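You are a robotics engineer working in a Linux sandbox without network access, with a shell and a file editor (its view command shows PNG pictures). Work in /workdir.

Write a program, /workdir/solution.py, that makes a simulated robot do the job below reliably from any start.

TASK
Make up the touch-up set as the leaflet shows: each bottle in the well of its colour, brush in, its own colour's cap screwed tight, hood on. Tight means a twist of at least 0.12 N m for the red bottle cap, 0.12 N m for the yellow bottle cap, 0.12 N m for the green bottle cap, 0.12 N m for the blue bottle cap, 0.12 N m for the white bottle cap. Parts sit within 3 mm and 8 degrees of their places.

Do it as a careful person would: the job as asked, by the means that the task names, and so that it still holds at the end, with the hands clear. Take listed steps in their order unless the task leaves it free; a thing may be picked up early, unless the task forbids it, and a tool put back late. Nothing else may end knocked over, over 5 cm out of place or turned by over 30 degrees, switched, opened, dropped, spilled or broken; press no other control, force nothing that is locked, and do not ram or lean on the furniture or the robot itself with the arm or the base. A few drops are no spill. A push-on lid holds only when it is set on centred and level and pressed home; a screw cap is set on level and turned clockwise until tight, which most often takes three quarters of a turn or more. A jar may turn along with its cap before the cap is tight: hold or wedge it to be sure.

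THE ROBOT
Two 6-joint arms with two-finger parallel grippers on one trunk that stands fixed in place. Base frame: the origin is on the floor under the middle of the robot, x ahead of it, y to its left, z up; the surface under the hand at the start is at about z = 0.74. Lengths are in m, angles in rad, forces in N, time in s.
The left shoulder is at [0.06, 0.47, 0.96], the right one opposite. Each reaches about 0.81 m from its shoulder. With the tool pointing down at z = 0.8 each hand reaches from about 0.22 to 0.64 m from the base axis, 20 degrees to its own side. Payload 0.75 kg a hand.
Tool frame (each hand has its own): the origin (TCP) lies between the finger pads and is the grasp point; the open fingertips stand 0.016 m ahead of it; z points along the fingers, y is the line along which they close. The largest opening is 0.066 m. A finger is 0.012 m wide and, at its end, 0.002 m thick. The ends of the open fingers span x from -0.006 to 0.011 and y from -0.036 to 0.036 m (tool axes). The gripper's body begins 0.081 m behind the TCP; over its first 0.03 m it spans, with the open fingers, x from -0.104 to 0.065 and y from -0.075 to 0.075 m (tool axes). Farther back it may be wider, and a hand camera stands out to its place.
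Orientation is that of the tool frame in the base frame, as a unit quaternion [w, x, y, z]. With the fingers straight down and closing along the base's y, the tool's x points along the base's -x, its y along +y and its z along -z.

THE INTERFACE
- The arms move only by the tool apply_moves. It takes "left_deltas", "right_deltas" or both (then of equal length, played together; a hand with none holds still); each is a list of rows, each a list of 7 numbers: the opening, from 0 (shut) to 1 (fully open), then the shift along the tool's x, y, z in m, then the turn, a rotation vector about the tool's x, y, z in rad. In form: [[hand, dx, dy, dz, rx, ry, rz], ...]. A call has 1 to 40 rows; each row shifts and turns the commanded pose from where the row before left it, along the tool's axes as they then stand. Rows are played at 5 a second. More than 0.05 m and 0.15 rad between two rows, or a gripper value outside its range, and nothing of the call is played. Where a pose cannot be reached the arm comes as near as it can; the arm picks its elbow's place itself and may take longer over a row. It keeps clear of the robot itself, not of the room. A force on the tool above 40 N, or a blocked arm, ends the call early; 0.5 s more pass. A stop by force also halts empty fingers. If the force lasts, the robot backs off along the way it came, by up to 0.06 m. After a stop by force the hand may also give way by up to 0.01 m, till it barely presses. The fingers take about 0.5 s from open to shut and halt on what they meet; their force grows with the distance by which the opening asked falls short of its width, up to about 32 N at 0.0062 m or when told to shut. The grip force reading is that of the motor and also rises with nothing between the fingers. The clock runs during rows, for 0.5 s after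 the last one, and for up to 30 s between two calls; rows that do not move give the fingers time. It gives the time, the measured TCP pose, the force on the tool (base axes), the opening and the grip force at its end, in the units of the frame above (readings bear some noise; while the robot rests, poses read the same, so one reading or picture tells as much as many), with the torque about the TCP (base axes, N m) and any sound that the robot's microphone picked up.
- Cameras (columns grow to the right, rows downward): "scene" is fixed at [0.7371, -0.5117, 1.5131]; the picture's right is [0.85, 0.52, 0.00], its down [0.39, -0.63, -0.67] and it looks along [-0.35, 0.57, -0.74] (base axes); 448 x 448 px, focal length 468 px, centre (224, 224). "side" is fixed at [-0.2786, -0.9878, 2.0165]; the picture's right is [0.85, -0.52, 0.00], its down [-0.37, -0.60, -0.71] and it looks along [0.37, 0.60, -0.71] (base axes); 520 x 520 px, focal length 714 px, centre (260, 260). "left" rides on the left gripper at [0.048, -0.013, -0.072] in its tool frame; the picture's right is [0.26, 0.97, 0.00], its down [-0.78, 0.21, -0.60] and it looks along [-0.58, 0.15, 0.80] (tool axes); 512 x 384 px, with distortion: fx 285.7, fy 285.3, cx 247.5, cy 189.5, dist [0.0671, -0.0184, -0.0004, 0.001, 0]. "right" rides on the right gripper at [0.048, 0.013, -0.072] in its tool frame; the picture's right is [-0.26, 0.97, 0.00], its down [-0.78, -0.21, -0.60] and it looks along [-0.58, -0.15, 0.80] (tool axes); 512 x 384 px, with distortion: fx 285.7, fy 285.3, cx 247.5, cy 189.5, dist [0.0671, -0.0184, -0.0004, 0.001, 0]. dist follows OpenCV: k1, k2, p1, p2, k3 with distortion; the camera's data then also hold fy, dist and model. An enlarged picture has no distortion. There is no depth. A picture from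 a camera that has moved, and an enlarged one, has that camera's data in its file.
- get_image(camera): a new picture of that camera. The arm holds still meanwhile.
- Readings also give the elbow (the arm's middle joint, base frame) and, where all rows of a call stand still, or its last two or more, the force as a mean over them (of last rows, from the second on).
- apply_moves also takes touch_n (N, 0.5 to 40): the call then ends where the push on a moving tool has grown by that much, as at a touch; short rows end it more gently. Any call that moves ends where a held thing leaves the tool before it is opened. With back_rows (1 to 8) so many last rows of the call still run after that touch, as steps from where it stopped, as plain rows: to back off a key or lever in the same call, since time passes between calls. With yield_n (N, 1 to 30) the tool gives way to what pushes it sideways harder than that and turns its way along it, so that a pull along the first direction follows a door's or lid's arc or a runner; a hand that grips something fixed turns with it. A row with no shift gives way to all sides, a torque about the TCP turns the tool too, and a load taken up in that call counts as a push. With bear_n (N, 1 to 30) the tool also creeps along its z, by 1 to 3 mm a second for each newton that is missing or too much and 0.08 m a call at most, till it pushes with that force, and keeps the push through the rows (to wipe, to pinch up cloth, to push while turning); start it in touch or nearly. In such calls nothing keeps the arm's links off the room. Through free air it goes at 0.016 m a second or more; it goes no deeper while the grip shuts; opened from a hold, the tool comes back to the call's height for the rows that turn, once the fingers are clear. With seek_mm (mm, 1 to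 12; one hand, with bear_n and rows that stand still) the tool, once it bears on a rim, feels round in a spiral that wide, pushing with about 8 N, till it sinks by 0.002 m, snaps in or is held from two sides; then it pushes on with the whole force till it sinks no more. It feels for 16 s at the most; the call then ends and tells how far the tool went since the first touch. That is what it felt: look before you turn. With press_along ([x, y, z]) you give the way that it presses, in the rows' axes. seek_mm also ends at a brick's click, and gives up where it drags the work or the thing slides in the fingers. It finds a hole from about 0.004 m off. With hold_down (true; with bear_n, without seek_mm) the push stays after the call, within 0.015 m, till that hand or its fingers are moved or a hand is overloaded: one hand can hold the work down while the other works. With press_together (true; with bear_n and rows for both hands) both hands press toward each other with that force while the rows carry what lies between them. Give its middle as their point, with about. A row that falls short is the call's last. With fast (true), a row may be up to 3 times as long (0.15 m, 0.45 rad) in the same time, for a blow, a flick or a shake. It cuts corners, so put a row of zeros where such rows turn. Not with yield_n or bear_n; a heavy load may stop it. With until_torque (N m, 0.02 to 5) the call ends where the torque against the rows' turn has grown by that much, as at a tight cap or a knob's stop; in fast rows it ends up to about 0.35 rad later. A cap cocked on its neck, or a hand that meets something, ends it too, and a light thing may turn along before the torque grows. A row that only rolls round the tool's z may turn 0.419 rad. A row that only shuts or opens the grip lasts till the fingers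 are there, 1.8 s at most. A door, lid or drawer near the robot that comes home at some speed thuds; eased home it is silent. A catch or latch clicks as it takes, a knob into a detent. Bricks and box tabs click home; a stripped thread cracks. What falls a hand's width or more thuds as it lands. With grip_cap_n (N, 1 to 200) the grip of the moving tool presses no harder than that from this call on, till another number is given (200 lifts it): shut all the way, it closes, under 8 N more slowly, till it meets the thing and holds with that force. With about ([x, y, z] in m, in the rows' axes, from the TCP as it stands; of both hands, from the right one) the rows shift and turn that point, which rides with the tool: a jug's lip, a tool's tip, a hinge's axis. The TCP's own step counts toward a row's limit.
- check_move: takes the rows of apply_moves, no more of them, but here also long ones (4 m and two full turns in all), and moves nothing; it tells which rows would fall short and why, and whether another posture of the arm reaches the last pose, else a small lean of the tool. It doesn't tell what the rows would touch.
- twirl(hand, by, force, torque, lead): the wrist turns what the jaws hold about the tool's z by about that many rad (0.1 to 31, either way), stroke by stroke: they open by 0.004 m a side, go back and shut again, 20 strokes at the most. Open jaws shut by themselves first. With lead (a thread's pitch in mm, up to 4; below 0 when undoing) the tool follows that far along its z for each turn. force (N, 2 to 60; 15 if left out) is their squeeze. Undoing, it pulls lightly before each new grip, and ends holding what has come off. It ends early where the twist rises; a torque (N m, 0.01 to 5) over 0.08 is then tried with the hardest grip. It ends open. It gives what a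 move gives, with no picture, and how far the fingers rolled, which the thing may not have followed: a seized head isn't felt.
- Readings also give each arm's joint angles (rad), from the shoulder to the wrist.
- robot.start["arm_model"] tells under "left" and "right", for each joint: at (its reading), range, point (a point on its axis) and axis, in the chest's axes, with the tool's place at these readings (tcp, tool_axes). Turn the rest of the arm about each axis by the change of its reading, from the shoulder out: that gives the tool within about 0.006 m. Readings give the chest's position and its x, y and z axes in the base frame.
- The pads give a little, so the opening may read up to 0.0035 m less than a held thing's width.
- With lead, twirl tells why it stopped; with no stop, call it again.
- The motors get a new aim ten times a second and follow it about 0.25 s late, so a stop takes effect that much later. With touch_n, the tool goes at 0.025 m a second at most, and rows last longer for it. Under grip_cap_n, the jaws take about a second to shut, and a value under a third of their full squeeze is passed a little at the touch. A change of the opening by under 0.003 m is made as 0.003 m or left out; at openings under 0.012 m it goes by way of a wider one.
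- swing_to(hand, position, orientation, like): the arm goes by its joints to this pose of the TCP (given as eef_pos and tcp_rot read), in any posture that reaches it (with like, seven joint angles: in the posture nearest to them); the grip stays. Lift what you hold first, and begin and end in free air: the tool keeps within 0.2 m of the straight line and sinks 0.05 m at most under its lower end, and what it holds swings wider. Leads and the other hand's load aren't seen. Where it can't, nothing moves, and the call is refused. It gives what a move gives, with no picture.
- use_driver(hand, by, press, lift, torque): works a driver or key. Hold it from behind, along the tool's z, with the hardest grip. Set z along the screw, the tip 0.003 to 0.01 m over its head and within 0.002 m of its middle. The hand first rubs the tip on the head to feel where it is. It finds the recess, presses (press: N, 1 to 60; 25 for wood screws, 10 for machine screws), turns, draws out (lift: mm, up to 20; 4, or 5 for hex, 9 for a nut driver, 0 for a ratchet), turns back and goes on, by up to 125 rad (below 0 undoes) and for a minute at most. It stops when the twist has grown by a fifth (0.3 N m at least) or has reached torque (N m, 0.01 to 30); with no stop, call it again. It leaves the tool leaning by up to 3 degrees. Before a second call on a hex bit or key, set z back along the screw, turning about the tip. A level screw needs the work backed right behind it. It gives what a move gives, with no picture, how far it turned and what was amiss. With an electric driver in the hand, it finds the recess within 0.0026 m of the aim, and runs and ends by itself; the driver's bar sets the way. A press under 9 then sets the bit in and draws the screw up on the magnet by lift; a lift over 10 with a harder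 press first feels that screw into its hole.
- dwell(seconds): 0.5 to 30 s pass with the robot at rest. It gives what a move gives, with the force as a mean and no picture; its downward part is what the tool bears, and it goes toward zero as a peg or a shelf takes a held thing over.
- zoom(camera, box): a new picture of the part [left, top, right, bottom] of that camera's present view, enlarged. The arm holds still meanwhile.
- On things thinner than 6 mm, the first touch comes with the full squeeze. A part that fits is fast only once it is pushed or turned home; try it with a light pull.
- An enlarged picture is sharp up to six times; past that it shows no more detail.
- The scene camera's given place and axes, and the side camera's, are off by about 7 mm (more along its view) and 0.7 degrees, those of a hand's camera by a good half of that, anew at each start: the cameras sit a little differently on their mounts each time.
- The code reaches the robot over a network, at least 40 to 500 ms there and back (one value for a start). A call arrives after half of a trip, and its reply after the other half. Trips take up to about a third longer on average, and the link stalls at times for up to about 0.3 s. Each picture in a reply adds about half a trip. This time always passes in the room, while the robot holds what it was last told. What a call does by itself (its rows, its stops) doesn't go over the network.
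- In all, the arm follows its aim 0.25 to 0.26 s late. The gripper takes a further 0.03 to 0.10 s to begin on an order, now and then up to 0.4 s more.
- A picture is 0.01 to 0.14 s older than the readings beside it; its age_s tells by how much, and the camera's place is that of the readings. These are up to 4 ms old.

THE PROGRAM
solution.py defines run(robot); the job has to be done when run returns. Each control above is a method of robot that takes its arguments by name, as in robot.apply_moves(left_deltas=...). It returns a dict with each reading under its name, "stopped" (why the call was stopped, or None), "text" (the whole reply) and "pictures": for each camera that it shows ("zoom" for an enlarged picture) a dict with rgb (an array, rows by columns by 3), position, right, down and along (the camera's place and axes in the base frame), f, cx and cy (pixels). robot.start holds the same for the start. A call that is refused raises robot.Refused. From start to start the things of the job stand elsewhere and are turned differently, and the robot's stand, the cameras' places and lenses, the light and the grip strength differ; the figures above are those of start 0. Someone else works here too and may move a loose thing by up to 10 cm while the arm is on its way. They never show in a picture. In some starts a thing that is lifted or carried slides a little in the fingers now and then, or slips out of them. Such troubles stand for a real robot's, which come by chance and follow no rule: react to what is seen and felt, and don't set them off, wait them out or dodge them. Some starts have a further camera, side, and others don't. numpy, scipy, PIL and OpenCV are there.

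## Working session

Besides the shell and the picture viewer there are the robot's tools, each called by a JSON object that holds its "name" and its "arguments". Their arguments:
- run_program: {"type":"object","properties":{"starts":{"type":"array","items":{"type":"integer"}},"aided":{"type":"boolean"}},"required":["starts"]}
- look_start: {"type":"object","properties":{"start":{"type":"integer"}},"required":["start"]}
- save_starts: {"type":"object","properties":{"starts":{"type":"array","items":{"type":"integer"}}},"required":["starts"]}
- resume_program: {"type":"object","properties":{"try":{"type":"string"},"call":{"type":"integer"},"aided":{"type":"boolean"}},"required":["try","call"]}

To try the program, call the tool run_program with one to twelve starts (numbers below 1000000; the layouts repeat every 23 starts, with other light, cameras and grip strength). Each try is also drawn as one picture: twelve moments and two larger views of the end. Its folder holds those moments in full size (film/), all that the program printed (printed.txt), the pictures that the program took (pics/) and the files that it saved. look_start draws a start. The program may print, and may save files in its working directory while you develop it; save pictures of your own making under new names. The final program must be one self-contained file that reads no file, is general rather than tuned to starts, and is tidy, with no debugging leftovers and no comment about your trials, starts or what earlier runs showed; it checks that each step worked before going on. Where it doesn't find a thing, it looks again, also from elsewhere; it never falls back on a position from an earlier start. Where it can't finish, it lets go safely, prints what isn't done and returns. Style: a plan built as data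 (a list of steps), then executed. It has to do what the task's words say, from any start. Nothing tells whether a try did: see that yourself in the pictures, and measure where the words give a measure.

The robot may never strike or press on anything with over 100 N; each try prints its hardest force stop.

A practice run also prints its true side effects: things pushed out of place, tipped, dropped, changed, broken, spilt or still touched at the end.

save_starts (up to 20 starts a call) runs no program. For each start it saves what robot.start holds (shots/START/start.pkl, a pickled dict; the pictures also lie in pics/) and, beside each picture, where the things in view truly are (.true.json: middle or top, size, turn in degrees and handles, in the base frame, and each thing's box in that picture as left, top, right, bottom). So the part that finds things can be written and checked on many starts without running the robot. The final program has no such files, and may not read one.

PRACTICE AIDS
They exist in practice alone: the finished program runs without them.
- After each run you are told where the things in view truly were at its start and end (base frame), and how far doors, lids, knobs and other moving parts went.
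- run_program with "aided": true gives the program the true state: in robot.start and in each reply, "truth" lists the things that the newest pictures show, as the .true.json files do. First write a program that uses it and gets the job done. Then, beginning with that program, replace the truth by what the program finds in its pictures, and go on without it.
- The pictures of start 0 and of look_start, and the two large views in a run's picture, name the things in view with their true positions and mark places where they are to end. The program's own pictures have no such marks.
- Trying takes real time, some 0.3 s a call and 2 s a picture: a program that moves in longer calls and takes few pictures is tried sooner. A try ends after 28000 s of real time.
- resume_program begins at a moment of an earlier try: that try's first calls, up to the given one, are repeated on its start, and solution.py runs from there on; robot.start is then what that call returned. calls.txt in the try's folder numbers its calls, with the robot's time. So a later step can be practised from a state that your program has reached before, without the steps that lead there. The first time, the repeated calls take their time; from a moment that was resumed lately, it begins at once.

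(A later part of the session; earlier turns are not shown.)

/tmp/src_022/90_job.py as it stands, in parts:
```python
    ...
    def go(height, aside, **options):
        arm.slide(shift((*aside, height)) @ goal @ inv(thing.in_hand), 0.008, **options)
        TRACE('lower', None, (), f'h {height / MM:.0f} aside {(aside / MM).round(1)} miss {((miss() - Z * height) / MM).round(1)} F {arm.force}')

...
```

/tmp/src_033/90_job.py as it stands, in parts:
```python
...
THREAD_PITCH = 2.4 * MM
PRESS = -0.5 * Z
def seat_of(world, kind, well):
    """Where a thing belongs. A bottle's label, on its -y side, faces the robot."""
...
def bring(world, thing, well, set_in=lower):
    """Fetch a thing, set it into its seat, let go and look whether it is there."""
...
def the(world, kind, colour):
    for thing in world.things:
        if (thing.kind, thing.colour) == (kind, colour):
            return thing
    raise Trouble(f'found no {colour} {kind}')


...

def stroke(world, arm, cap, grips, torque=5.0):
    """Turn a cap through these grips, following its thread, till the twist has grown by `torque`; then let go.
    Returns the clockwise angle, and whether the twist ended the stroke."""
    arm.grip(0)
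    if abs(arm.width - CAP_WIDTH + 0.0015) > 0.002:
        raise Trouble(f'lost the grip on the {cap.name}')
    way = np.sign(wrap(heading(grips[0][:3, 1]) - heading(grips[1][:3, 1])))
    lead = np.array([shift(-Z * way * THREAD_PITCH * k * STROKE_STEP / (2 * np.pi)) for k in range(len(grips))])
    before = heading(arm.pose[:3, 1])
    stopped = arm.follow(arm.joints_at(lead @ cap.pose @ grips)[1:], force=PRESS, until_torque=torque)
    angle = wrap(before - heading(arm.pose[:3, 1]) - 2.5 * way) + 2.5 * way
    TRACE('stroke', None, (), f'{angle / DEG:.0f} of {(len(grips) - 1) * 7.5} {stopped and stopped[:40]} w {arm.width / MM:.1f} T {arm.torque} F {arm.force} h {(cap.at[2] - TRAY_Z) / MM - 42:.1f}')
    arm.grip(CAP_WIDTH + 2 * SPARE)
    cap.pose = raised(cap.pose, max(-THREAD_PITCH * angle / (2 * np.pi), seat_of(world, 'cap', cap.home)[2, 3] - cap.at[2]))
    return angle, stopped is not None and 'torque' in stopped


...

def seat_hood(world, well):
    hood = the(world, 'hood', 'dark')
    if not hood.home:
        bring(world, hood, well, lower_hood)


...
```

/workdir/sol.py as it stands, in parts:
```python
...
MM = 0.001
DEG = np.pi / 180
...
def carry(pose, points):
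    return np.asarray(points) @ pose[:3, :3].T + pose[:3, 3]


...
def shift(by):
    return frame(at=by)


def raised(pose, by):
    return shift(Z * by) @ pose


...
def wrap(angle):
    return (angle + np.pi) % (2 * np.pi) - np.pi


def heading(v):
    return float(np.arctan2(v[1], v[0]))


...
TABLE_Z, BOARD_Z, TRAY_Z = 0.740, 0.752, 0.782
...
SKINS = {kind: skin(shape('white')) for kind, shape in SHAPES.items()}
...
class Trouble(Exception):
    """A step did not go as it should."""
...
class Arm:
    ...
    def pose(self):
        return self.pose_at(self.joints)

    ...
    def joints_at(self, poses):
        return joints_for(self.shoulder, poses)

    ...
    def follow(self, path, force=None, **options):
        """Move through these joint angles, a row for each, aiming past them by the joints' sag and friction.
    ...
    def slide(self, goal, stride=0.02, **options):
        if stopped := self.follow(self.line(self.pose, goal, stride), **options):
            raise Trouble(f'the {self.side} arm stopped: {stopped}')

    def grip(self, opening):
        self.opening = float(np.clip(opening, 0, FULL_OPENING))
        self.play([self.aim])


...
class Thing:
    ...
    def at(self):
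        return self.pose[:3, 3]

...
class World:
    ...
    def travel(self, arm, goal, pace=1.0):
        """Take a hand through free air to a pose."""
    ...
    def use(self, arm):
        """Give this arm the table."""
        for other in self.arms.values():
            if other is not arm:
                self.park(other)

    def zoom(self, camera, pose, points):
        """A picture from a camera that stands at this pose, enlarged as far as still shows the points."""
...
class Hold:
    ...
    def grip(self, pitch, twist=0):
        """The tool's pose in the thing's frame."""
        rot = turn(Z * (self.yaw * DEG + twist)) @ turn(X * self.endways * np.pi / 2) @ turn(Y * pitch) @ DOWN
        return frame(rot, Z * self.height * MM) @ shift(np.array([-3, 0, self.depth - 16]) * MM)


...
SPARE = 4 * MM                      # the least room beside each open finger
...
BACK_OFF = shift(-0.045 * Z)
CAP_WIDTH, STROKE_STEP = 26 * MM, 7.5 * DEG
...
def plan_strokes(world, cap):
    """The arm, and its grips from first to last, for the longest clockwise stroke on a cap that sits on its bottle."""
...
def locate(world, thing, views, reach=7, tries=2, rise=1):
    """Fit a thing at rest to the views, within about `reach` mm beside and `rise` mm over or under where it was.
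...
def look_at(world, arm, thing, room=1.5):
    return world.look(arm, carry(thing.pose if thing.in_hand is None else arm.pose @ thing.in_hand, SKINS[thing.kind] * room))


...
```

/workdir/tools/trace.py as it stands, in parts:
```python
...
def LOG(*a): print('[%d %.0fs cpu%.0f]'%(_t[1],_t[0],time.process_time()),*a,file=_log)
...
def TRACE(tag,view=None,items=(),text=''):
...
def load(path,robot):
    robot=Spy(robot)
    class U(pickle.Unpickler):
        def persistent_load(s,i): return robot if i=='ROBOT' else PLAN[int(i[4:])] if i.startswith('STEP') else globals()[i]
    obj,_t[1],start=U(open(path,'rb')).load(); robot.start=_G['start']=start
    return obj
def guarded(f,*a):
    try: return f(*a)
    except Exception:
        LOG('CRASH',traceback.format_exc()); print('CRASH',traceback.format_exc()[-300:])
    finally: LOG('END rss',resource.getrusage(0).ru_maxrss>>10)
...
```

```bash
cd /workdir && python3 - <<'EOF'
s=open('src/90_job.py').read()
a=s.index('def stroke('); b=s.index('def seat_hood(')
new='''def stroke(world, arm, cap, grips, torque=5.0, first=0):
    """Take hold of a cap at the grip `first`, turn it back to the beginning of the grips and then through them, following its thread,
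    till the twist has grown by `torque`; then let go. Returns the clockwise angle gained, and whether the twist ended the stroke."""
    arm.grip(0)
    if abs(arm.width - CAP_WIDTH + 0.0015) > 0.002:
        raise Trouble(f'lost the grip on the {cap.name}')
    way, before = np.sign(wrap(heading(grips[0][:3, 1]) - heading(grips[1][:3, 1]))), heading(arm.pose[:3, 1])
    lead = np.array([shift(Z * way * THREAD_PITCH * (first - k) * STROKE_STEP / (2 * np.pi)) for k in range(len(grips))])
    path = arm.joints_at(lead @ cap.pose @ grips)
    arm.follow(path[:first][::-1], force=PRESS)
    stopped = arm.follow(path[1:], force=PRESS, until_torque=torque)
    angle = wrap(before - heading(arm.pose[:3, 1]) - 2 * way) + 2 * way
    TRACE('stroke', None, (), f'{angle / DEG:.0f} of {(len(grips) - 1) * 7.5} from {first} {stopped and stopped[:40]} w {arm.width / MM:.1f} T {arm.torque} F {arm.force} h {(cap.at[2] - TRAY_Z) / MM - 42:.1f}')
    arm.grip(CAP_WIDTH + 2 * SPARE)
    cap.pose = raised(cap.pose, max(-THREAD_PITCH * angle / (2 * np.pi), seat_of(world, 'cap', cap.home)[2, 3] - cap.at[2]))
    return angle, stopped is not None and 'torque' in stopped


def wind(world, arm, cap, grips):
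    """Turn a cap, stroke by stroke, till it is tight. It may bind short of its seat: so after each stop it is eased
    and tightened afresh, till it stops again just past where it was. One that binds while it stands high is once turned back a stroke."""
    def regrip(now, then):
        arm.follow(arm.joints_at(cap.pose @ grips[np.linspace(now, then, abs(now - then) + 1).round().astype(int)]))

    turned, stalls, first, turned_back = 0.0, 0, 0, False
    while turned < 9 * np.pi:
        angle, twisted = stroke(world, arm, cap, grips[:first + 7], 0.2, first) if first else stroke(world, arm, cap, grips, 0.14)
        stalled, now = twisted and angle < 30 * DEG, int(np.clip(first + angle / STROKE_STEP, 1, len(grips))) - 1
        turned, stalls = turned + max(angle, 2 * STROKE_STEP), stalls + stalled
        if not (stalled and (first and angle > 0 or stalls > 3)):
            first = twisted * min(6, len(grips) - 4)
            regrip(now, first)
        elif turned_back or cap.at[2] < seat_of(world, 'cap', cap.home)[2, 3] + 0.003:
            return
        else:
            regrip(now, len(grips) - 1)
            stroke(world, arm, cap, grips[::-1])
            stalls, first, turned_back = 0, 0, True
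    raise Trouble(f'the {cap.name} would not tighten')


def screw_cap(world, well):
    cap = the(world, 'cap', well)
    if not cap.home:
        bring(world, cap, well, lower_cap)
    arm, grips = plan_strokes(world, cap)
    world.use(arm)
    arm.opening = CAP_WIDTH + 2 * SPARE
    world.travel(arm, cap.pose @ grips[0] @ BACK_OFF)
    locate(world, cap, [look_at(world, arm, cap)], 3)
    TRACE('strokes', None, (), f'{arm.side} {len(grips)} tilt {np.arccos(-grips[0][2, 2]) / DEG:.0f}')
    arm.slide(cap.pose @ grips[0])
    wind(world, arm, cap, grips)
    arm.slide(arm.pose @ BACK_OFF)


'''
open('src/90_job.py','w').write(s[:a]+new+s[b:])
EOF
cat > /tmp/e25.py <<'EOF'
CK,COL='/workdir/runs/033_start231/ck/0326.pkl','green'
def exp(robot):
    world,done=load(CK,robot)
    cap=the(world,'cap',COL)
    arm,grips=plan_strokes(world,cap); world.use(arm); arm.opening=CAP_WIDTH+2*SPARE
    world.travel(arm,cap.pose@grips[6]@BACK_OFF)
    locate(world,cap,[look_at(world,arm,cap)],3)
    arm.slide(cap.pose@grips[6])
    def tell():
        world.zoom(arm.side,arm.pose@arm.mount,carry(cap.pose,SKINS['cap']*2))
        tr={t['name']:t for t in _truth['last']}
        c,b=tr.get(COL+' bottle cap'),tr.get(COL+' touch-up bottle')
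        return 'total %d (b %d)'%(720+(17-(c['yaw']-b['yaw'])+180)%360-180,b['yaw'])
    def regrip(now, then):
        arm.follow(arm.joints_at(cap.pose @ grips[np.linspace(now, then, abs(now - then) + 1).round().astype(int)]))
    dice=np.random.default_rng(1)
    first=6
    for k in range(100):
        tq=0.2 if k%2==0 else 0.14
        angle,tw=stroke(world,arm,cap,grips[:first+7],tq,first)
        LOG('CYC',k,'first',first,tq,tw,'gain %.1f'%(angle/DEG),tell())
        now=int(np.clip(first+angle/STROKE_STEP,1,len(grips)))-1
        first=(6 if k%4==1 else 4) if k%2 else int(dice.integers(7,len(grips)-6))
        regrip(now,first)
def run(robot): _G['start']=None; guarded(exp,robot)
EOF
tools/build.sh tools/trace.py /tmp/e25.py
```

```text
(no output)
```

{"name": "resume_program", "arguments": {"try": "033_start231", "call": 326, "aided": true}}

```text
start 231: the program ran to its end; ended at 2258 s after 703 calls; force stops 0; side effects: none; picture: runs/037_start231/film.png
truly, at the start (base frame, m): red touch-up bottle middle [0.309, 0.334, 0.78], turned 152.0 degrees; brush insert middle [0.412, 0.357, 0.76], turned 59.0 degrees; yellow touch-up bottle middle [0.396, 0.234, 0.78], turned 54.0 degrees; brush insert middle [0.289, 0.072, 0.755], turned -103.0 degrees; green touch-up bottle middle [0.584, 0.346, 0.78], turned 100.0 degrees; brush insert middle [0.442, -0.092, 0.76], turned 124.0 degrees; blue touch-up bottle middle [0.512, 0.39, 0.78], turned 36.0 degrees; brush insert middle [0.523, -0.089, 0.76], turned 122.0 degrees; white touch-up bottle middle [0.286, 0.233, 0.78], turned 8.0 degrees; brush insert middle [0.343, 0.197, 0.76], turned 151.0 degrees; clear hood middle [0.57, 0.08, 0.801], turned -90.0 degrees; red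 bottle cap middle [0.541, -0.267, 0.765], turned -20.0 degrees; yellow bottle cap middle [0.533, -0.187, 0.765], turned 146.0 degrees; green bottle cap middle [0.542, -0.129, 0.765], turned -13.0 degrees; blue bottle cap middle [0.305, -0.083, 0.765], turned -4.0 degrees; white bottle cap middle [0.32, 0.006, 0.765], turned 89.0 degrees
truly, at the end (base frame, m): red touch-up bottle middle [0.485, 0.18, 0.792], turned -91.0 degrees; brush insert middle [0.485, 0.033, 0.806], turned 92.0 degrees; yellow touch-up bottle middle [0.485, 0.13, 0.792], turned -90.0 degrees; brush insert middle [0.482, -0.018, 0.806], turned 152.0 degrees; green touch-up bottle middle [0.485, 0.08, 0.792], turned -88.0 degrees; brush insert middle [0.486, 0.129, 0.806], turned 40.0 degrees; blue touch-up bottle middle [0.485, 0.031, 0.792], turned -90.0 degrees; brush insert middle [0.486, 0.18, 0.806], turned 59.0 degrees; white touch-up bottle middle [0.484, -0.019, 0.792], turned -90.0 degrees; clear hood middle [0.569, 0.08, 0.801], turned -90.0 degrees; red bottle cap middle [0.541, -0.267, 0.765], turned -20.0 degrees; yellow bottle cap middle [0.533, -0.187, 0.765], turned 146.0 degrees; green bottle cap middle [0.485, 0.08, 0.824], turned -139.0 degrees; blue bottle cap middle [0.305, -0.083, 0.765], turned -3.0 degrees; white bottle cap middle [0.319, 0.006, 0.765], turned 89.0 degrees; touch-up case middle [0.485, 0.08, 0.767], turned -90.0 degrees
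```

```bash
cd /workdir; grep CYC runs/037_start231/log.txt | cut -d']' -f2 | cut -c5-; tail -5 runs/037_start231/log.txt | cut -c1-250
```

```text
 0 first 6 0.2 True gain 2.7 total 789 (b -89)
 1 first 11 0.14 True gain -14.0 total 782 (b -91)
 2 first 6 0.2 True gain 6.7 total 784 (b -89)
 3 first 11 0.14 True gain 3.6 total 783 (b -89)
 4 first 4 0.2 True gain 12.3 total 786 (b -90)
 5 first 13 0.14 True gain 5.4 total 788 (b -88)
 6 first 6 0.2 True gain 0.4 total 787 (b -90)
 7 first 15 0.14 True gain -9.4 total 789 (b -87)
 8 first 4 0.2 True gain 9.7 total 785 (b -90)
 9 first 7 0.14 True gain -1.2 total 784 (b -90)
 10 first 6 0.2 True gain 1.2 total 787 (b -89)
 11 first 8 0.14 True gain -18.2 total 787 (b -88)
 12 first 4 0.2 True gain 9.5 total 784 (b -91)
 13 first 14 0.14 True gain -0.2 total 788 (b -89)
 14 first 6 0.2 True gain -0.1 total 787 (b -89)
 15 first 15 0.14 True gain -11.5 total 784 (b -91)
 16 first 4 0.2 True gain 3.1 total 782 (b -91)
 17 first 9 0.14 True gain 3.8 total 785 (b -89)
 18 first 6 0.2 True gain 0.7 total 787 (b -88)
 19 first 9 0.14 True gain 0.9 total 784 (b -89)
 20 first 4 0.2 True gain 11.9 total 786 (b -90)
 21 first 14 0.14 True gain -1.5 total 789 (b -88)
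 22 first 6 0.2 True gain 0.5 total 787 (b -89)
 23 first 10 0.14 True gain -1.7 total 787 (b -88)
 24 first 4 0.2 True gain 12.6 total 786 (b -90)
 25 first 9 0.14 True gain -1.1 total 783 (b -90)
 26 first 6 0.2 True gain 5.9 total 785 (b -88)
 27 first 14 0.14 True gain -0.1 total 788 (b -88)
 28 first 4 0.2 True gain -2.9 total 782 (b -90)
 29 first 9 0.14 True gain 3.2 total 785 (b -89)
 30 first 6 0.2 True gain 2.0 total 787 (b -89)
 31 first 10 0.14 True gain -3.3 total 786 (b -88)
 32 first 4 0.2 True gain 12.1 total 785 (b -91)
 33 first 12 0.14 True gain 9.5 total 785 (b -89)
 34 first 6 0.2 True gain -2.4 total 783 (b -92)
 35 first 11 0.14 True gain -2.3 total 783 (b -91)
 36 first 4 0.2 True gain 12.6 total 786 (b -90)
 37 first 7 0.14 True gain -4.8 total 785 (b -88)
 38 first 6 0.2 True gain 0.3 total 783 (b -91)
 39 first 7 0.14 True gain -1.6 total 783 (b -90)
 40 first 4 0.2 True gain 12.3 total 786 (b -90)
 41 first 14 0.14 True gain -1.5 total 788 (b -88)
 42 first 6 0.2 True gain -2.3 total 784 (b -91)
 43 first 13 0.14 True gain 4.5 total 788 (b -88)
 44 first 4 0.2 True gain 9.9 total 784 (b -91)
 45 first 14 0.14 True gain -2.4 total 784 (b -91)
 46 first 6 0.2 True gain 1.9 total 787 (b -89)
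 47 first 11 0.14 True gain -10.7 total 786 (b -89)
 48 first 4 0.2 True gain 9.6 total 784 (b -92)
 49 first 14 0.14 True gain 0.9 total 788 (b -89)
 50 first 6 0.2 True gain 0.1 total 786 (b -89)
 51 first 9 0.14 True gain -1.5 total 782 (b -90)
 52 first 4 0.2 True gain 12.0 total 786 (b -90)
 53 first 11 0.14 True gain -9.9 total 785 (b -90)
 54 first 6 0.2 True gain 0.8 total 787 (b -88)
 55 first 14 0.14 True gain -1.9 total 788 (b -88)
 56 first 4 0.2 True gain -2.9 total 782 (b -90)
 57 first 8 0.14 True gain 7.0 total 783 (b -91)
 58 first 6 0.2 True gain 5.7 total 785 (b -88)
 59 first 9 0.14 True gain 2.4 total 784 (b -90)
 60 first 4 0.2 True gain 12.2 total 786 (b -90)
 61 first 8 0.14 True gain 0.0 total 782 (b -88)
 62 first 6 0.2 True gain 8.6 total 785 (b -88)
 63 first 11 0.14 True gain 16.2 total 784 (b -91)
 64 first 4 0.2 True gain 3.0 total 782 (b -91)
 65 first 15 0.14 True gain 5.1 total 782 (b -88)
 66 first 6 0.2 True gain 6.6 total 784 (b -91)
 67 first 8 0.14 True gain 0.9 total 782 (b -88)
 68 first 4 0.2 True gain 11.2 total 785 (b -89)
 69 first 10 0.14 True gain -1.4 total 787 (b -88)
 70 first 6 0.2 True gain 1.1 total 787 (b -89)
 71 first 10 0.14 True gain -4.9 total 782 (b -91)
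 72 first 4 0.2 True gain 9.0 total 784 (b -91)
 73 first 15 0.14 True gain 4.0 total 782 (b -87)
 74 first 6 0.2 True gain 9.1 total 785 (b -88)
 75 first 8 0.14 True gain 6.7 total 783 (b -90)
 76 first 4 0.2 True gain 12.1 total 786 (b -90)
 77 first 11 0.14 True gain -11.1 total 785 (b -90)
 78 first 6 0.2 True gain 1.7 total 787 (b -88)
 79 first 9 0.14 True gain -0.6 total 783 (b -90)
 80 first 4 0.2 True gain 11.2 total 786 (b -90)
 81 first 7 0.14 True gain -8.3 total 783 (b -90)
 82 first 6 0.2 True gain 5.2 total 785 (b -88)
 83 first 13 0.14 True gain 5.0 total 788 (b -89)
 84 first 4 0.2 True gain 2.4 total 782 (b -90)
 85 first 7 0.14 True gain 4.2 total 784 (b -88)
 86 first 6 0.2 True gain 6.4 total 785 (b -88)
 87 first 9 0.14 True gain 4.0 total 786 (b -88)
 88 first 4 0.2 True gain 12.2 total 786 (b -90)
 89 first 11 0.14 True gain -13.1 total 781 (b -91)
 90 first 6 0.2 True gain 6.9 total 785 (b -88)
 91 first 11 0.14 True gain 6.5 total 781 (b -88)
 92 first 4 0.2 True gain 12.5 total 786 (b -89)
 93 first 8 0.14 True gain -2.0 total 782 (b -90)
 94 first 6 0.2 True gain 6.9 total 785 (b -89)
 95 first 15 0.14 True gain 4.0 total 780 (b -89)
 96 first 4 0.2 True gain 8.9 total 784 (b -91)
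 97 first 13 0.14 True gain 2.7 total 787 (b -88)
 98 first 6 0.2 True gain -0.9 total 786 (b -90)
 99 first 15 0.14 True gain -8.6 total 788 (b -88)
[1018 2234s cpu11] stroke -1 of 90.0 from 6 stopped in row 8 (left hand): the torque w 24.3 T [-0.12 -0.06 -0.03] F [-7.1  7.9 -0.9] h 0.0
[1020 2235s cpu11] CYC 98 first 6 0.2 True gain -0.9 total 786 (b -90)
[1025 2252s cpu11] stroke -9 of 157.5 from 15 stopped in row 17 (left hand): the torqu w 24.3 T [ 0.06  0.24 -0.2 ] F [ 5.4 -4.2  6.3] h 0.0
[1027 2253s cpu11] CYC 99 first 15 0.14 True gain -8.6 total 788 (b -88)
[1029 2258s cpu11] END rss 98
```

```bash
cd /workdir && cat /tmp/e22.py; cut -c1-150 runs/034_start231/log.txt | head -120
```

```text
CK,COL='/workdir/runs/033_start231/ck/0326.pkl','green'
def exp(robot):
    world,done=load(CK,robot)
    cap=the(world,'cap',COL)
    arm,grips=plan_strokes(world,cap); world.use(arm); arm.opening=CAP_WIDTH+2*SPARE
    mid=len(grips)//2
    world.travel(arm,cap.pose@grips[mid]@BACK_OFF)
    locate(world,cap,[look_at(world,arm,cap)],3)
    arm.slide(cap.pose@grips[mid]); arm.grip(0)
    base=cap.pose@grips[mid]; h0=heading(arm.pose[:3,1])
    def tell(a):
        world.look(arm,carry(cap.pose,SKINS['cap']*2))
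        tr={t['name']:t for t in _truth['last']}
        c,b=tr.get(COL+' bottle cap'),tr.get(COL+' touch-up bottle')
        LOG('want',a,'hand %.1f'%(wrap(h0-heading(arm.pose[:3,1]))/DEG),'Ttool %.3f'%(arm.torque@arm.pose[:3,2]),'T',arm.torque,'cap',c and c['yaw'],'bottle',b and b['yaw'],'w %.1f'%(arm.width/MM))
    tell(0)
    for a in [*range(3,25,3),*range(21,-40,-4),*range(-36,25,3)]:
        st=arm.follow(arm.joints_at([spin(Z*-a*DEG,cap.at)@base]*3),force=PRESS)
        tell(a)
    arm.grip(CAP_WIDTH+2*SPARE); tell(99)
def run(robot): _G['start']=None; guarded(exp,robot)
[328 860s cpu2] pic 1 locate green cap 0.80 96 0.65 [-0.6 -0.9 -0.2 -0.1 -0.  -0.2] | true-est [-3.6  1.8 -0. ] yaw -129 tilt 0
[331 864s cpu2] want 0 hand 0.1 Ttool -0.036 T [0.09 0.18 0.02] cap -128.0 bottle -91.0 w 24.3
[333 867s cpu2] want 3 hand 3.4 Ttool -0.125 T [-0.08 -0.17  0.15] cap -131.0 bottle -93.0 w 24.3
[335 869s cpu2] want 6 hand 6.6 Ttool -0.128 T [ 0.04 -0.1   0.16] cap -131.0 bottle -93.0 w 24.0
[337 872s cpu2] want 9 hand 9.3 Ttool -0.201 T [0.1  0.06 0.21] cap -131.0 bottle -93.0 w 24.0
[339 874s cpu2] want 12 hand 11.6 Ttool -0.324 T [0.15 0.12 0.33] cap -131.0 bottle -93.0 w 24.0
[341 876s cpu2] want 15 hand 14.2 Ttool -0.403 T [-0.01 -0.14  0.45] cap -131.0 bottle -93.0 w 24.0
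[343 879s cpu2] want 18 hand 17.5 Ttool -0.304 T [-0.01 -0.19  0.36] cap -131.0 bottle -93.0 w 24.3
[345 881s cpu2] want 21 hand 21.2 Ttool -0.246 T [ 0.09 -0.02  0.27] cap -131.0 bottle -93.0 w 24.3
[347 883s cpu2] want 24 hand 24.0 Ttool -0.233 T [ 0.01 -0.07  0.26] cap -131.0 bottle -93.0 w 24.3
[349 886s cpu2] want 21 hand 21.7 Ttool -0.022 T [ 0.04  0.15 -0.01] cap -128.0 bottle -91.0 w 24.3
[351 888s cpu2] want 17 hand 18.2 Ttool 0.114 T [-0.02  0.08 -0.14] cap -125.0 bottle -87.0 w 24.3
[353 890s cpu3] want 13 hand 14.5 Ttool 0.148 T [ 0.07  0.16 -0.18] cap -125.0 bottle -87.0 w 24.3
[355 893s cpu3] want 9 hand 10.4 Ttool 0.097 T [ 0.08  0.19 -0.13] cap -125.0 bottle -87.0 w 24.0
[357 895s cpu3] want 5 hand 5.9 Ttool 0.033 T [ 0.15  0.2  -0.05] cap -122.0 bottle -87.0 w 24.0
[359 897s cpu3] want 1 hand 1.7 Ttool -0.010 T [0.03 0.08 0.  ] cap -118.0 bottle -87.0 w 24.0
[361 900s cpu3] want -3 hand -2.3 Ttool 0.030 T [-0.17 -0.08 -0.05] cap -114.0 bottle -87.0 w 24.0
[363 902s cpu3] want -7 hand -6.0 Ttool 0.002 T [-0.12 -0.04 -0.02] cap -110.0 bottle -87.0 w 24.0
[365 904s cpu3] want -11 hand -10.4 Ttool 0.010 T [ 0.07  0.1  -0.01] cap -106.0 bottle -89.0 w 24.0
[367 906s cpu3] want -15 hand -14.3 Ttool 0.010 T [0.07 0.04 0.  ] cap -102.0 bottle -89.0 w 24.0
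[369 909s cpu3] want -19 hand -18.4 Ttool -0.021 T [-0.06 -0.02  0.01] cap -98.0 bottle -88.0 w 24.0
[371 911s cpu3] want -23 hand -22.2 Ttool 0.002 T [0.18 0.21 0.02] cap -94.0 bottle -88.0 w 24.0
[373 913s cpu3] want -27 hand -26.4 Ttool -0.004 T [-0.17 -0.11 -0.03] cap -90.0 bottle -88.0 w 24.0
[375 916s cpu3] want -31 hand -30.2 Ttool 0.013 T [-0.13 -0.1  -0.04] cap -86.0 bottle -88.0 w 24.0
[377 918s cpu3] want -35 hand -34.4 Ttool 0.012 T [-0.16 -0.1  -0.05] cap -82.0 bottle -87.0 w 24.0
[379 920s cpu3] want -39 hand -38.2 Ttool 0.006 T [-0.13 -0.04 -0.04] cap -78.0 bottle -87.0 w 24.0
[381 922s cpu3] want -36 hand -35.3 Ttool -0.052 T [-0.11 -0.11  0.03] cap -81.0 bottle -90.0 w 24.0
[383 925s cpu3] want -33 hand -32.3 Ttool -0.041 T [0.15 0.02 0.08] cap -84.0 bottle -92.0 w 24.0
[385 927s cpu3] want -30 hand -29.1 Ttool -0.022 T [0.17 0.08 0.06] cap -87.0 bottle -92.0 w 24.0
[387 930s cpu3] want -27 hand -26.1 Ttool -0.004 T [0.16 0.05 0.04] cap -91.0 bottle -92.0 w 24.0
[389 932s cpu3] want -24 hand -23.2 Ttool -0.016 T [ 0.08 -0.04  0.04] cap -93.0 bottle -92.0 w 24.0
[391 934s cpu3] want -21 hand -20.4 Ttool -0.005 T [0.14 0.08 0.03] cap -96.0 bottle -92.0 w 24.0
[393 936s cpu3] want -18 hand -17.2 Ttool 0.004 T [0.15 0.01 0.03] cap -99.0 bottle -92.0 w 24.0
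[395 939s cpu3] want -15 hand -14.2 Ttool -0.019 T [0.17 0.06 0.05] cap -102.0 bottle -93.0 w 24.0
[397 941s cpu3] want -12 hand -11.1 Ttool -0.011 T [-0.04 -0.12  0.02] cap -105.0 bottle -92.0 w 24.0
[399 944s cpu3] want -9 hand -8.3 Ttool -0.009 T [0.17 0.1  0.03] cap -108.0 bottle -92.0 w 24.0
[401 946s cpu3] want -6 hand -5.1 Ttool -0.043 T [0.1  0.03 0.06] cap -112.0 bottle -92.0 w 24.0
[403 948s cpu3] want -3 hand -2.4 Ttool 0.000 T [0.12 0.02 0.02] cap -114.0 bottle -92.0 w 24.0
[405 950s cpu4] want 0 hand 1.0 Ttool -0.009 T [0.12 0.06 0.02] cap -118.0 bottle -92.0 w 24.0
[407 953s cpu4] want 3 hand 4.1 Ttool -0.009 T [0.06 0.   0.02] cap -121.0 bottle -92.0 w 24.0
[409 955s cpu4] want 6 hand 7.0 Ttool -0.005 T [-0.05 -0.16  0.03] cap -124.0 bottle -93.0 w 24.0
[411 958s cpu4] want 9 hand 10.0 Ttool 0.017 T [ 0.13  0.1  -0.02] cap -127.0 bottle -93.0 w 24.0
[413 960s cpu4] want 12 hand 12.7 Ttool -0.040 T [-0.02 -0.14  0.07] cap -129.0 bottle -93.0 w 24.0
[415 962s cpu4] want 15 hand 15.9 Ttool -0.033 T [0.2  0.04 0.05] cap -133.0 bottle -93.0 w 24.0
[417 965s cpu4] want 18 hand 18.7 Ttool -0.093 T [0.19 0.16 0.08] cap -135.0 bottle -93.0 w 24.0
[419 967s cpu4] want 21 hand 21.4 Ttool -0.177 T [0.13 0.07 0.18] cap -138.0 bottle -93.0 w 24.0
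[421 969s cpu4] want 24 hand 24.2 Ttool -0.226 T [ 0.05 -0.08  0.26] cap -141.0 bottle -93.0 w 24.0
[423 971s cpu4] want 99 hand 25.2 Ttool -0.007 T [-0.02  0.02  0.  ] cap -140.0 bottle -92.0 w 33.9
[423 971s cpu4] END rss 98
```

```bash
cd /workdir && python3 - <<'EOF'
s=open('src/90_job.py').read()
a=s.index('def wind('); b=s.index('def screw_cap(')
new='''def wind(world, arm, cap, grips):
    """Turn a cap, stroke by stroke, till its twist stops the hand three times running. It may bind short of its seat:
    so after the first stop it is eased and tightened afresh, and after the second it is tried harder.
    A cap that binds while it still stands high is once turned back a whole stroke."""
    def regrip(now, then):
        arm.follow(arm.joints_at(cap.pose @ grips[np.linspace(now, then, abs(now - then) + 1).round().astype(int)]))

    turned, stops, stalls, first, turned_back = 0.0, 0, 0, 0, False
    while turned < 9 * np.pi:
        angle, twisted = stroke(world, arm, cap, grips[:first + 7] if stops else grips, 0.2 if stops > 1 else 0.14, first)
        stalled, now = twisted and angle < 30 * DEG, int(np.clip(first + angle / STROKE_STEP, 1, len(grips))) - 1
        turned, stops, stalls = turned + max(angle, 2 * STROKE_STEP), twisted * (stops + 1), stalls + stalled
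        if not (stalled and (stops > 2 or stalls > 4)):
            first = min(6, len(grips) - 3) if stops == 1 else 0
            regrip(now, first)
        elif turned_back or cap.at[2] < seat_of(world, 'cap', cap.home)[2, 3] + 0.003:
            return
        else:
            regrip(now, len(grips) - 1)
            stroke(world, arm, cap, grips[::-1])
            stops, stalls, first, turned_back = 0, 0, 0, True
    raise Trouble(f'the {cap.name} would not tighten')


'''
open('src/90_job.py','w').write(s[:a]+new+s[b:])
EOF
cat src/00_head.py src/10_geometry.py src/20_shapes.py
```

```text
"""Make up the touch-up set: bottles into their wells, brushes in, caps screwed on, hood on."""
import collections
import contextlib
import copy
import itertools
from dataclasses import dataclass, replace

import cv2
import numpy as np
from scipy import linalg, ndimage
from scipy.spatial import ConvexHull
from scipy.spatial.transform import Rotation

MM = 0.001
DEG = np.pi / 180
X, Y, Z = np.eye(3)
DOWN = np.diag([-1.0, 1, -1])


def TRACE(*args):
    pass
# ---------------------------------------------------------------- poses

def frame(rot=np.eye(3), at=(0, 0, 0)):
    pose = np.eye(4)
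    pose[:3, :3], pose[:3, 3] = rot, at
    return pose


def inv(pose):
    rot = pose[:3, :3].T
    return frame(rot, -rot @ pose[:3, 3])


def carry(pose, points):
    return np.asarray(points) @ pose[:3, :3].T + pose[:3, 3]


def turn(vector):
    return cv2.Rodrigues(np.array(vector, float))[0]


def turn_of(rot):
    return Rotation.from_matrix(rot).as_rotvec()


def shift(by):
    return frame(at=by)


def raised(pose, by):
    return shift(Z * by) @ pose


def spin(vector, about=(0, 0, 0)):
    rot = turn(vector)
    return frame(rot, about - rot @ about)


def nudged(pose, delta):
    """The pose shifted by delta[:3] and turned about its own origin by delta[3:], in the outer axes."""
    return frame(turn(delta[3:]) @ pose[:3, :3], pose[:3, 3] + delta[:3])


def gap(a, b):
    """The delta that nudges pose a to pose b."""
    return np.r_[b[:3, 3] - a[:3, 3], turn_of(b[:3, :3] @ a[:3, :3].T)]


def unit(v):
    return np.asarray(v, float) / (np.linalg.norm(v) + 1e-12)


def length(v):
    return float(np.linalg.norm(v))


def swing(a, b):
    """The shortest turn that takes direction a to direction b."""
    axis = np.cross(a, b)
    return unit(axis) * np.arctan2(length(axis), np.dot(a, b))


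def wrap(angle):
    return (angle + np.pi) % (2 * np.pi) - np.pi


def heading(v):
    return float(np.arctan2(v[1], v[0]))


def level(angle):
    return np.array([np.cos(angle), np.sin(angle), 0.0])


YAWS = np.array([spin(Z * k * 15 * DEG) for k in range(24)])


# ---------------------------------------------------------------- convex pieces

class Piece:
    """A convex solid, or a flat mark that faces one way. `look` names how it stands out in a picture."""

    def __init__(self, points, look=None, facing=None, coarse=None):
        self.points, self.look, self.facing = np.array(points, float), look, facing
        self.middle = self.points.mean(0)
        self.radius = np.linalg.norm(self.points - self.middle, axis=1).max()
        self.box = np.array(list(itertools.product(*zip(self.points.min(0), self.points.max(0)))))
        self.planes = None
        if facing is None:
            hull = ConvexHull(self.points if coarse is None else coarse)
            self.planes = np.unique(hull.equations.round(6), axis=0)

    def distance(self, points):
        """Distance of points from the solid, negative inside; a little short beside its edges."""
        return (points @ self.planes[:, :3].T + self.planes[:, 3]).max(-1)

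    def hides(self, points, eye, grow):
        """Whether the solid, grown by `grow`, lies between each point and the eye."""
        start = points @ self.planes[:, :3].T + self.planes[:, 3] - grow
        slope = (eye - points) @ self.planes[:, :3].T
        cross = -start / np.where(abs(slope) < 1e-12, 1e-12, slope)
        enter = np.where(slope < 0, cross, 0).max(1)
        leave = np.where(slope >= 0, cross, 1).min(1)
        return enter < leave


def ring(radius, z, sides=40):
    a = np.arange(sides) * 2 * np.pi / sides
    return np.c_[radius * np.cos(a), radius * np.sin(a), np.full(sides, z)] * MM


def lathe(profile, look):
    """A round solid about z from (radius, z) pairs in mm."""
    return Piece(np.vstack([ring(r, z) for r, z in profile]), look,
                 coarse=np.vstack([ring(r, z, 12) for r, z in profile]))


def disc(radius, z, look, facing=Z):
    return Piece(ring(radius, z), look, facing)


def corners(xs, ys, zs):
    return np.array(list(itertools.product(xs, ys, zs)), float) * MM


def block(xs, ys, zs, look=None):
    return Piece(corners(xs, ys, zs), look)


def rounded(xs, ys, zs, radius):
    """Points on a box (mm) with rounded edges."""
    ways = np.array([unit(w) for w in itertools.product((0, 0.45, 1), repeat=3) if max(w) == 1])
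    signs = corners((-1, 1), (-1, 1), (-1, 1)) / MM
    inner = corners(xs, ys, zs) - signs * radius * MM
    return (inner[:, None] + signs[:, None] * ways * radius * MM).reshape(-1, 3)
# ---------------------------------------------------------------- the things, in mm, each about its own middle

COLOURS = ('white', 'blue', 'green', 'yellow', 'red')
TABLE_Z, BOARD_Z, TRAY_Z = 0.740, 0.752, 0.782
WELL_PITCH = 50


def bottle_shape(colour):
    return [Piece(rounded((-15, 15), (-15, 15), (-28.5, 17.7), 3.1), colour, coarse=corners((-15, 15), (-15, 15), (-28.5, 17.3))),
            lathe([(8.73, 17.7), (8.73, 27.8)], 'pale'),
            disc(5.55, 27.8, 'dark')]


def cap_shape(colour):
    return [lathe([(12.8, -13.3), (12.8, 11.7), (11.3, 13.3)], colour),
            disc(11.3, 13.3, 'crease'),
            disc(10.5, -13.3, 'dark', -Z)]


def brush_shape(look):
    """Its head is white, or shaded between the fingers."""
    return [lathe([(8, 15), (8, 26), (7, 27)], look),
            disc(7, 27, 'crease' if look == 'white' else look),
            lathe([(2, 8), (4, 12), (4, 15)], look),
            lathe([(2, -15.6), (2, 8)], 'white'),
            lathe([(1, -26.7), (2.4, -22.5), (2.4, -15.6)], 'dark')]


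def tray_shape():
    """The origin lies in the middle of the top, the wells along y."""
    pieces = [block((-23.8, 23.8), (-125.7, 125.7), (-20, -0.4), 'dark'), block((-27.7, 27.7), (-129.5, 129.5), (-29.2, -20), 'dark')]
    for k, colour in enumerate(COLOURS):
        y, look = (k - 2) * WELL_PITCH, 'bright' if colour == 'white' else colour
        pieces += [Piece(corners((side * 16.2, side * 23.3), (y - 15.1, y + 15.1), (0,)), look, Z) for side in (1, -1)]
        pieces.append(Piece(corners((-24.2,), (y - 21, y + 21), (-13.1, -3)), look, -X))
    return pieces


def rack_shape():
    """The rack and the cleats, which are fixed to the board round the tray."""
    pieces = [RACK_BAR]
    for side in (1, -1):
        pieces += [block((-115, -85), (side * 100, side * 110), (-30, 13.7)), block((-20, 20), (side * 131, side * 143), (-30, -21))]
        pieces += [block((end * 29, end * 41), (side * 95, side * 125), (-30, -21)) for end in (1, -1)]
    return pieces + [Piece(ring(4.3, 13.75, 16) + np.array([-100, k * 40, 0]) * MM, 'dark', Z) for k in range(-2, 3)]


# The bench, in the tray's frame.
TRAY = tray_shape()
RACK_BAR = block((-115, -85), (-100, 100), (5.7, 13.7))
BOARD = block((-199, 120), (-360, 360), (-42, -30))
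TABLE = block((-235, 600), (-900, 620), (-80, -42))
LEAFLET = Piece(np.vstack([corners((150, 400), (-250, 230), (-42,)), corners((290, 400), (-250, 230), (240,))]))
WALL = block((-900, 900), (620, 800), (-42, 900))
BENCH = TRAY + rack_shape() + [BOARD, LEAFLET, TABLE]


def finger_shape(opening):
    """Both fingers in the tool frame, `opening` m apart."""
    wedge = np.vstack([corners((-1.9, 8.1), (0, 1.7), (16,)), corners((-21.2, 18.8), (25.7,), (-38,)),
                       corners((-25.5, 21.2), (6.5, 26.1), (-50,))])
    bulge = np.vstack([ring(9.55, y, 16)[:, [0, 2, 1]] + np.array([x, 0, z]) * MM
                       for x, z in ((-16.4, -51.3), (17.65, -49.5)) for y in (6.6, 26.1)])
    foot = corners((-19, 21), (6, 26), (-81, -58))
    return [Piece((points + Y * opening / 2) * (1, side, 1), look)
            for side in (1, -1) for points, look in ((wedge, 'dark'), (bulge, 'dark'), (foot, None))]


def hood_shape(_):
    """The long side lies along y."""
    return [Piece(rounded((-7, 7), (-24.9, 24.9), (31.5, 49.5), 3), 'dark', coarse=corners((-7, 7), (-25, 25), (31.5, 49.5))),
            block((-28, 28), (-130, 130), (-49.5, 31.5))]


def gripper_balls(opening, mount):
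    """Points and balls that outline the gripper in the tool frame: rows of x, y, z and radius."""
    balls = []
    for z in (16, 11, 6, 0, -7, -15, -24, -34, -44, -54, -61):
        low, high = np.interp(z, (-61, -52, 16), (-21, -26, -1.9)), np.interp(z, (-61, -50, -38, 16), (22, 27, 20, 8.1))
        inner, outer = np.interp(z, (-50, 16), (6.5, 0)), np.interp(z, (-38, 16), (26, 1.7))
        xs, ys = np.linspace(low, high, 3 if z > -10 else 4), np.linspace(inner, outer, 2 if z > -10 else 3)
        rim = [(x, y) for x in xs for y in ys if x in xs[[0, -1]] or y in ys[[0, -1]]]
        balls += [(x, way * (y + opening / MM / 2), z, 0) for x, y in rim for way in (1, -1)]
    balls += [(x, y, -87, 12) for x in (-10, 10) for y in np.linspace(-67, 67, 7)]
    balls += [(x, y, z, 11) for x, z in ((-95, -107), (-99, -120), (-82, -112), (-68, -119), (-73, -131)) for y in (-12, 12)]
    balls += [(*carry(mount, -0.008 * Z) / MM, 14), (32, mount[1, 3] / MM, -90, 12), (-44, 0, -126, 16)]
    balls += [(0, 0, z, 36) for z in (-125, -160, -200)]
    return np.array(balls) * MM


def skin(shape):
    """Points all over a shape's solids."""
    points = []
    for piece in shape:
        if piece.planes is not None:
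            low, high = piece.box[0], piece.box[-1]
            counts = np.clip((high - low) / 0.008, 1, 12).astype(int) + 2
            grid = np.array(list(itertools.product(*map(np.linspace, low, high, counts))))
            ways = grid[((grid == low) | (grid == high)).any(1)] - piece.middle
            slopes = ways @ piece.planes[:, :3].T / -(piece.planes[:, :3] @ piece.middle + piece.planes[:, 3])
            points.append(piece.middle + ways / slopes.max(1, keepdims=True))
    return np.vstack(points)


SHAPES = {'bottle': bottle_shape, 'brush': brush_shape, 'cap': cap_shape, 'hood': hood_shape}
SKINS = {kind: skin(shape('white')) for kind, shape in SHAPES.items()}
```

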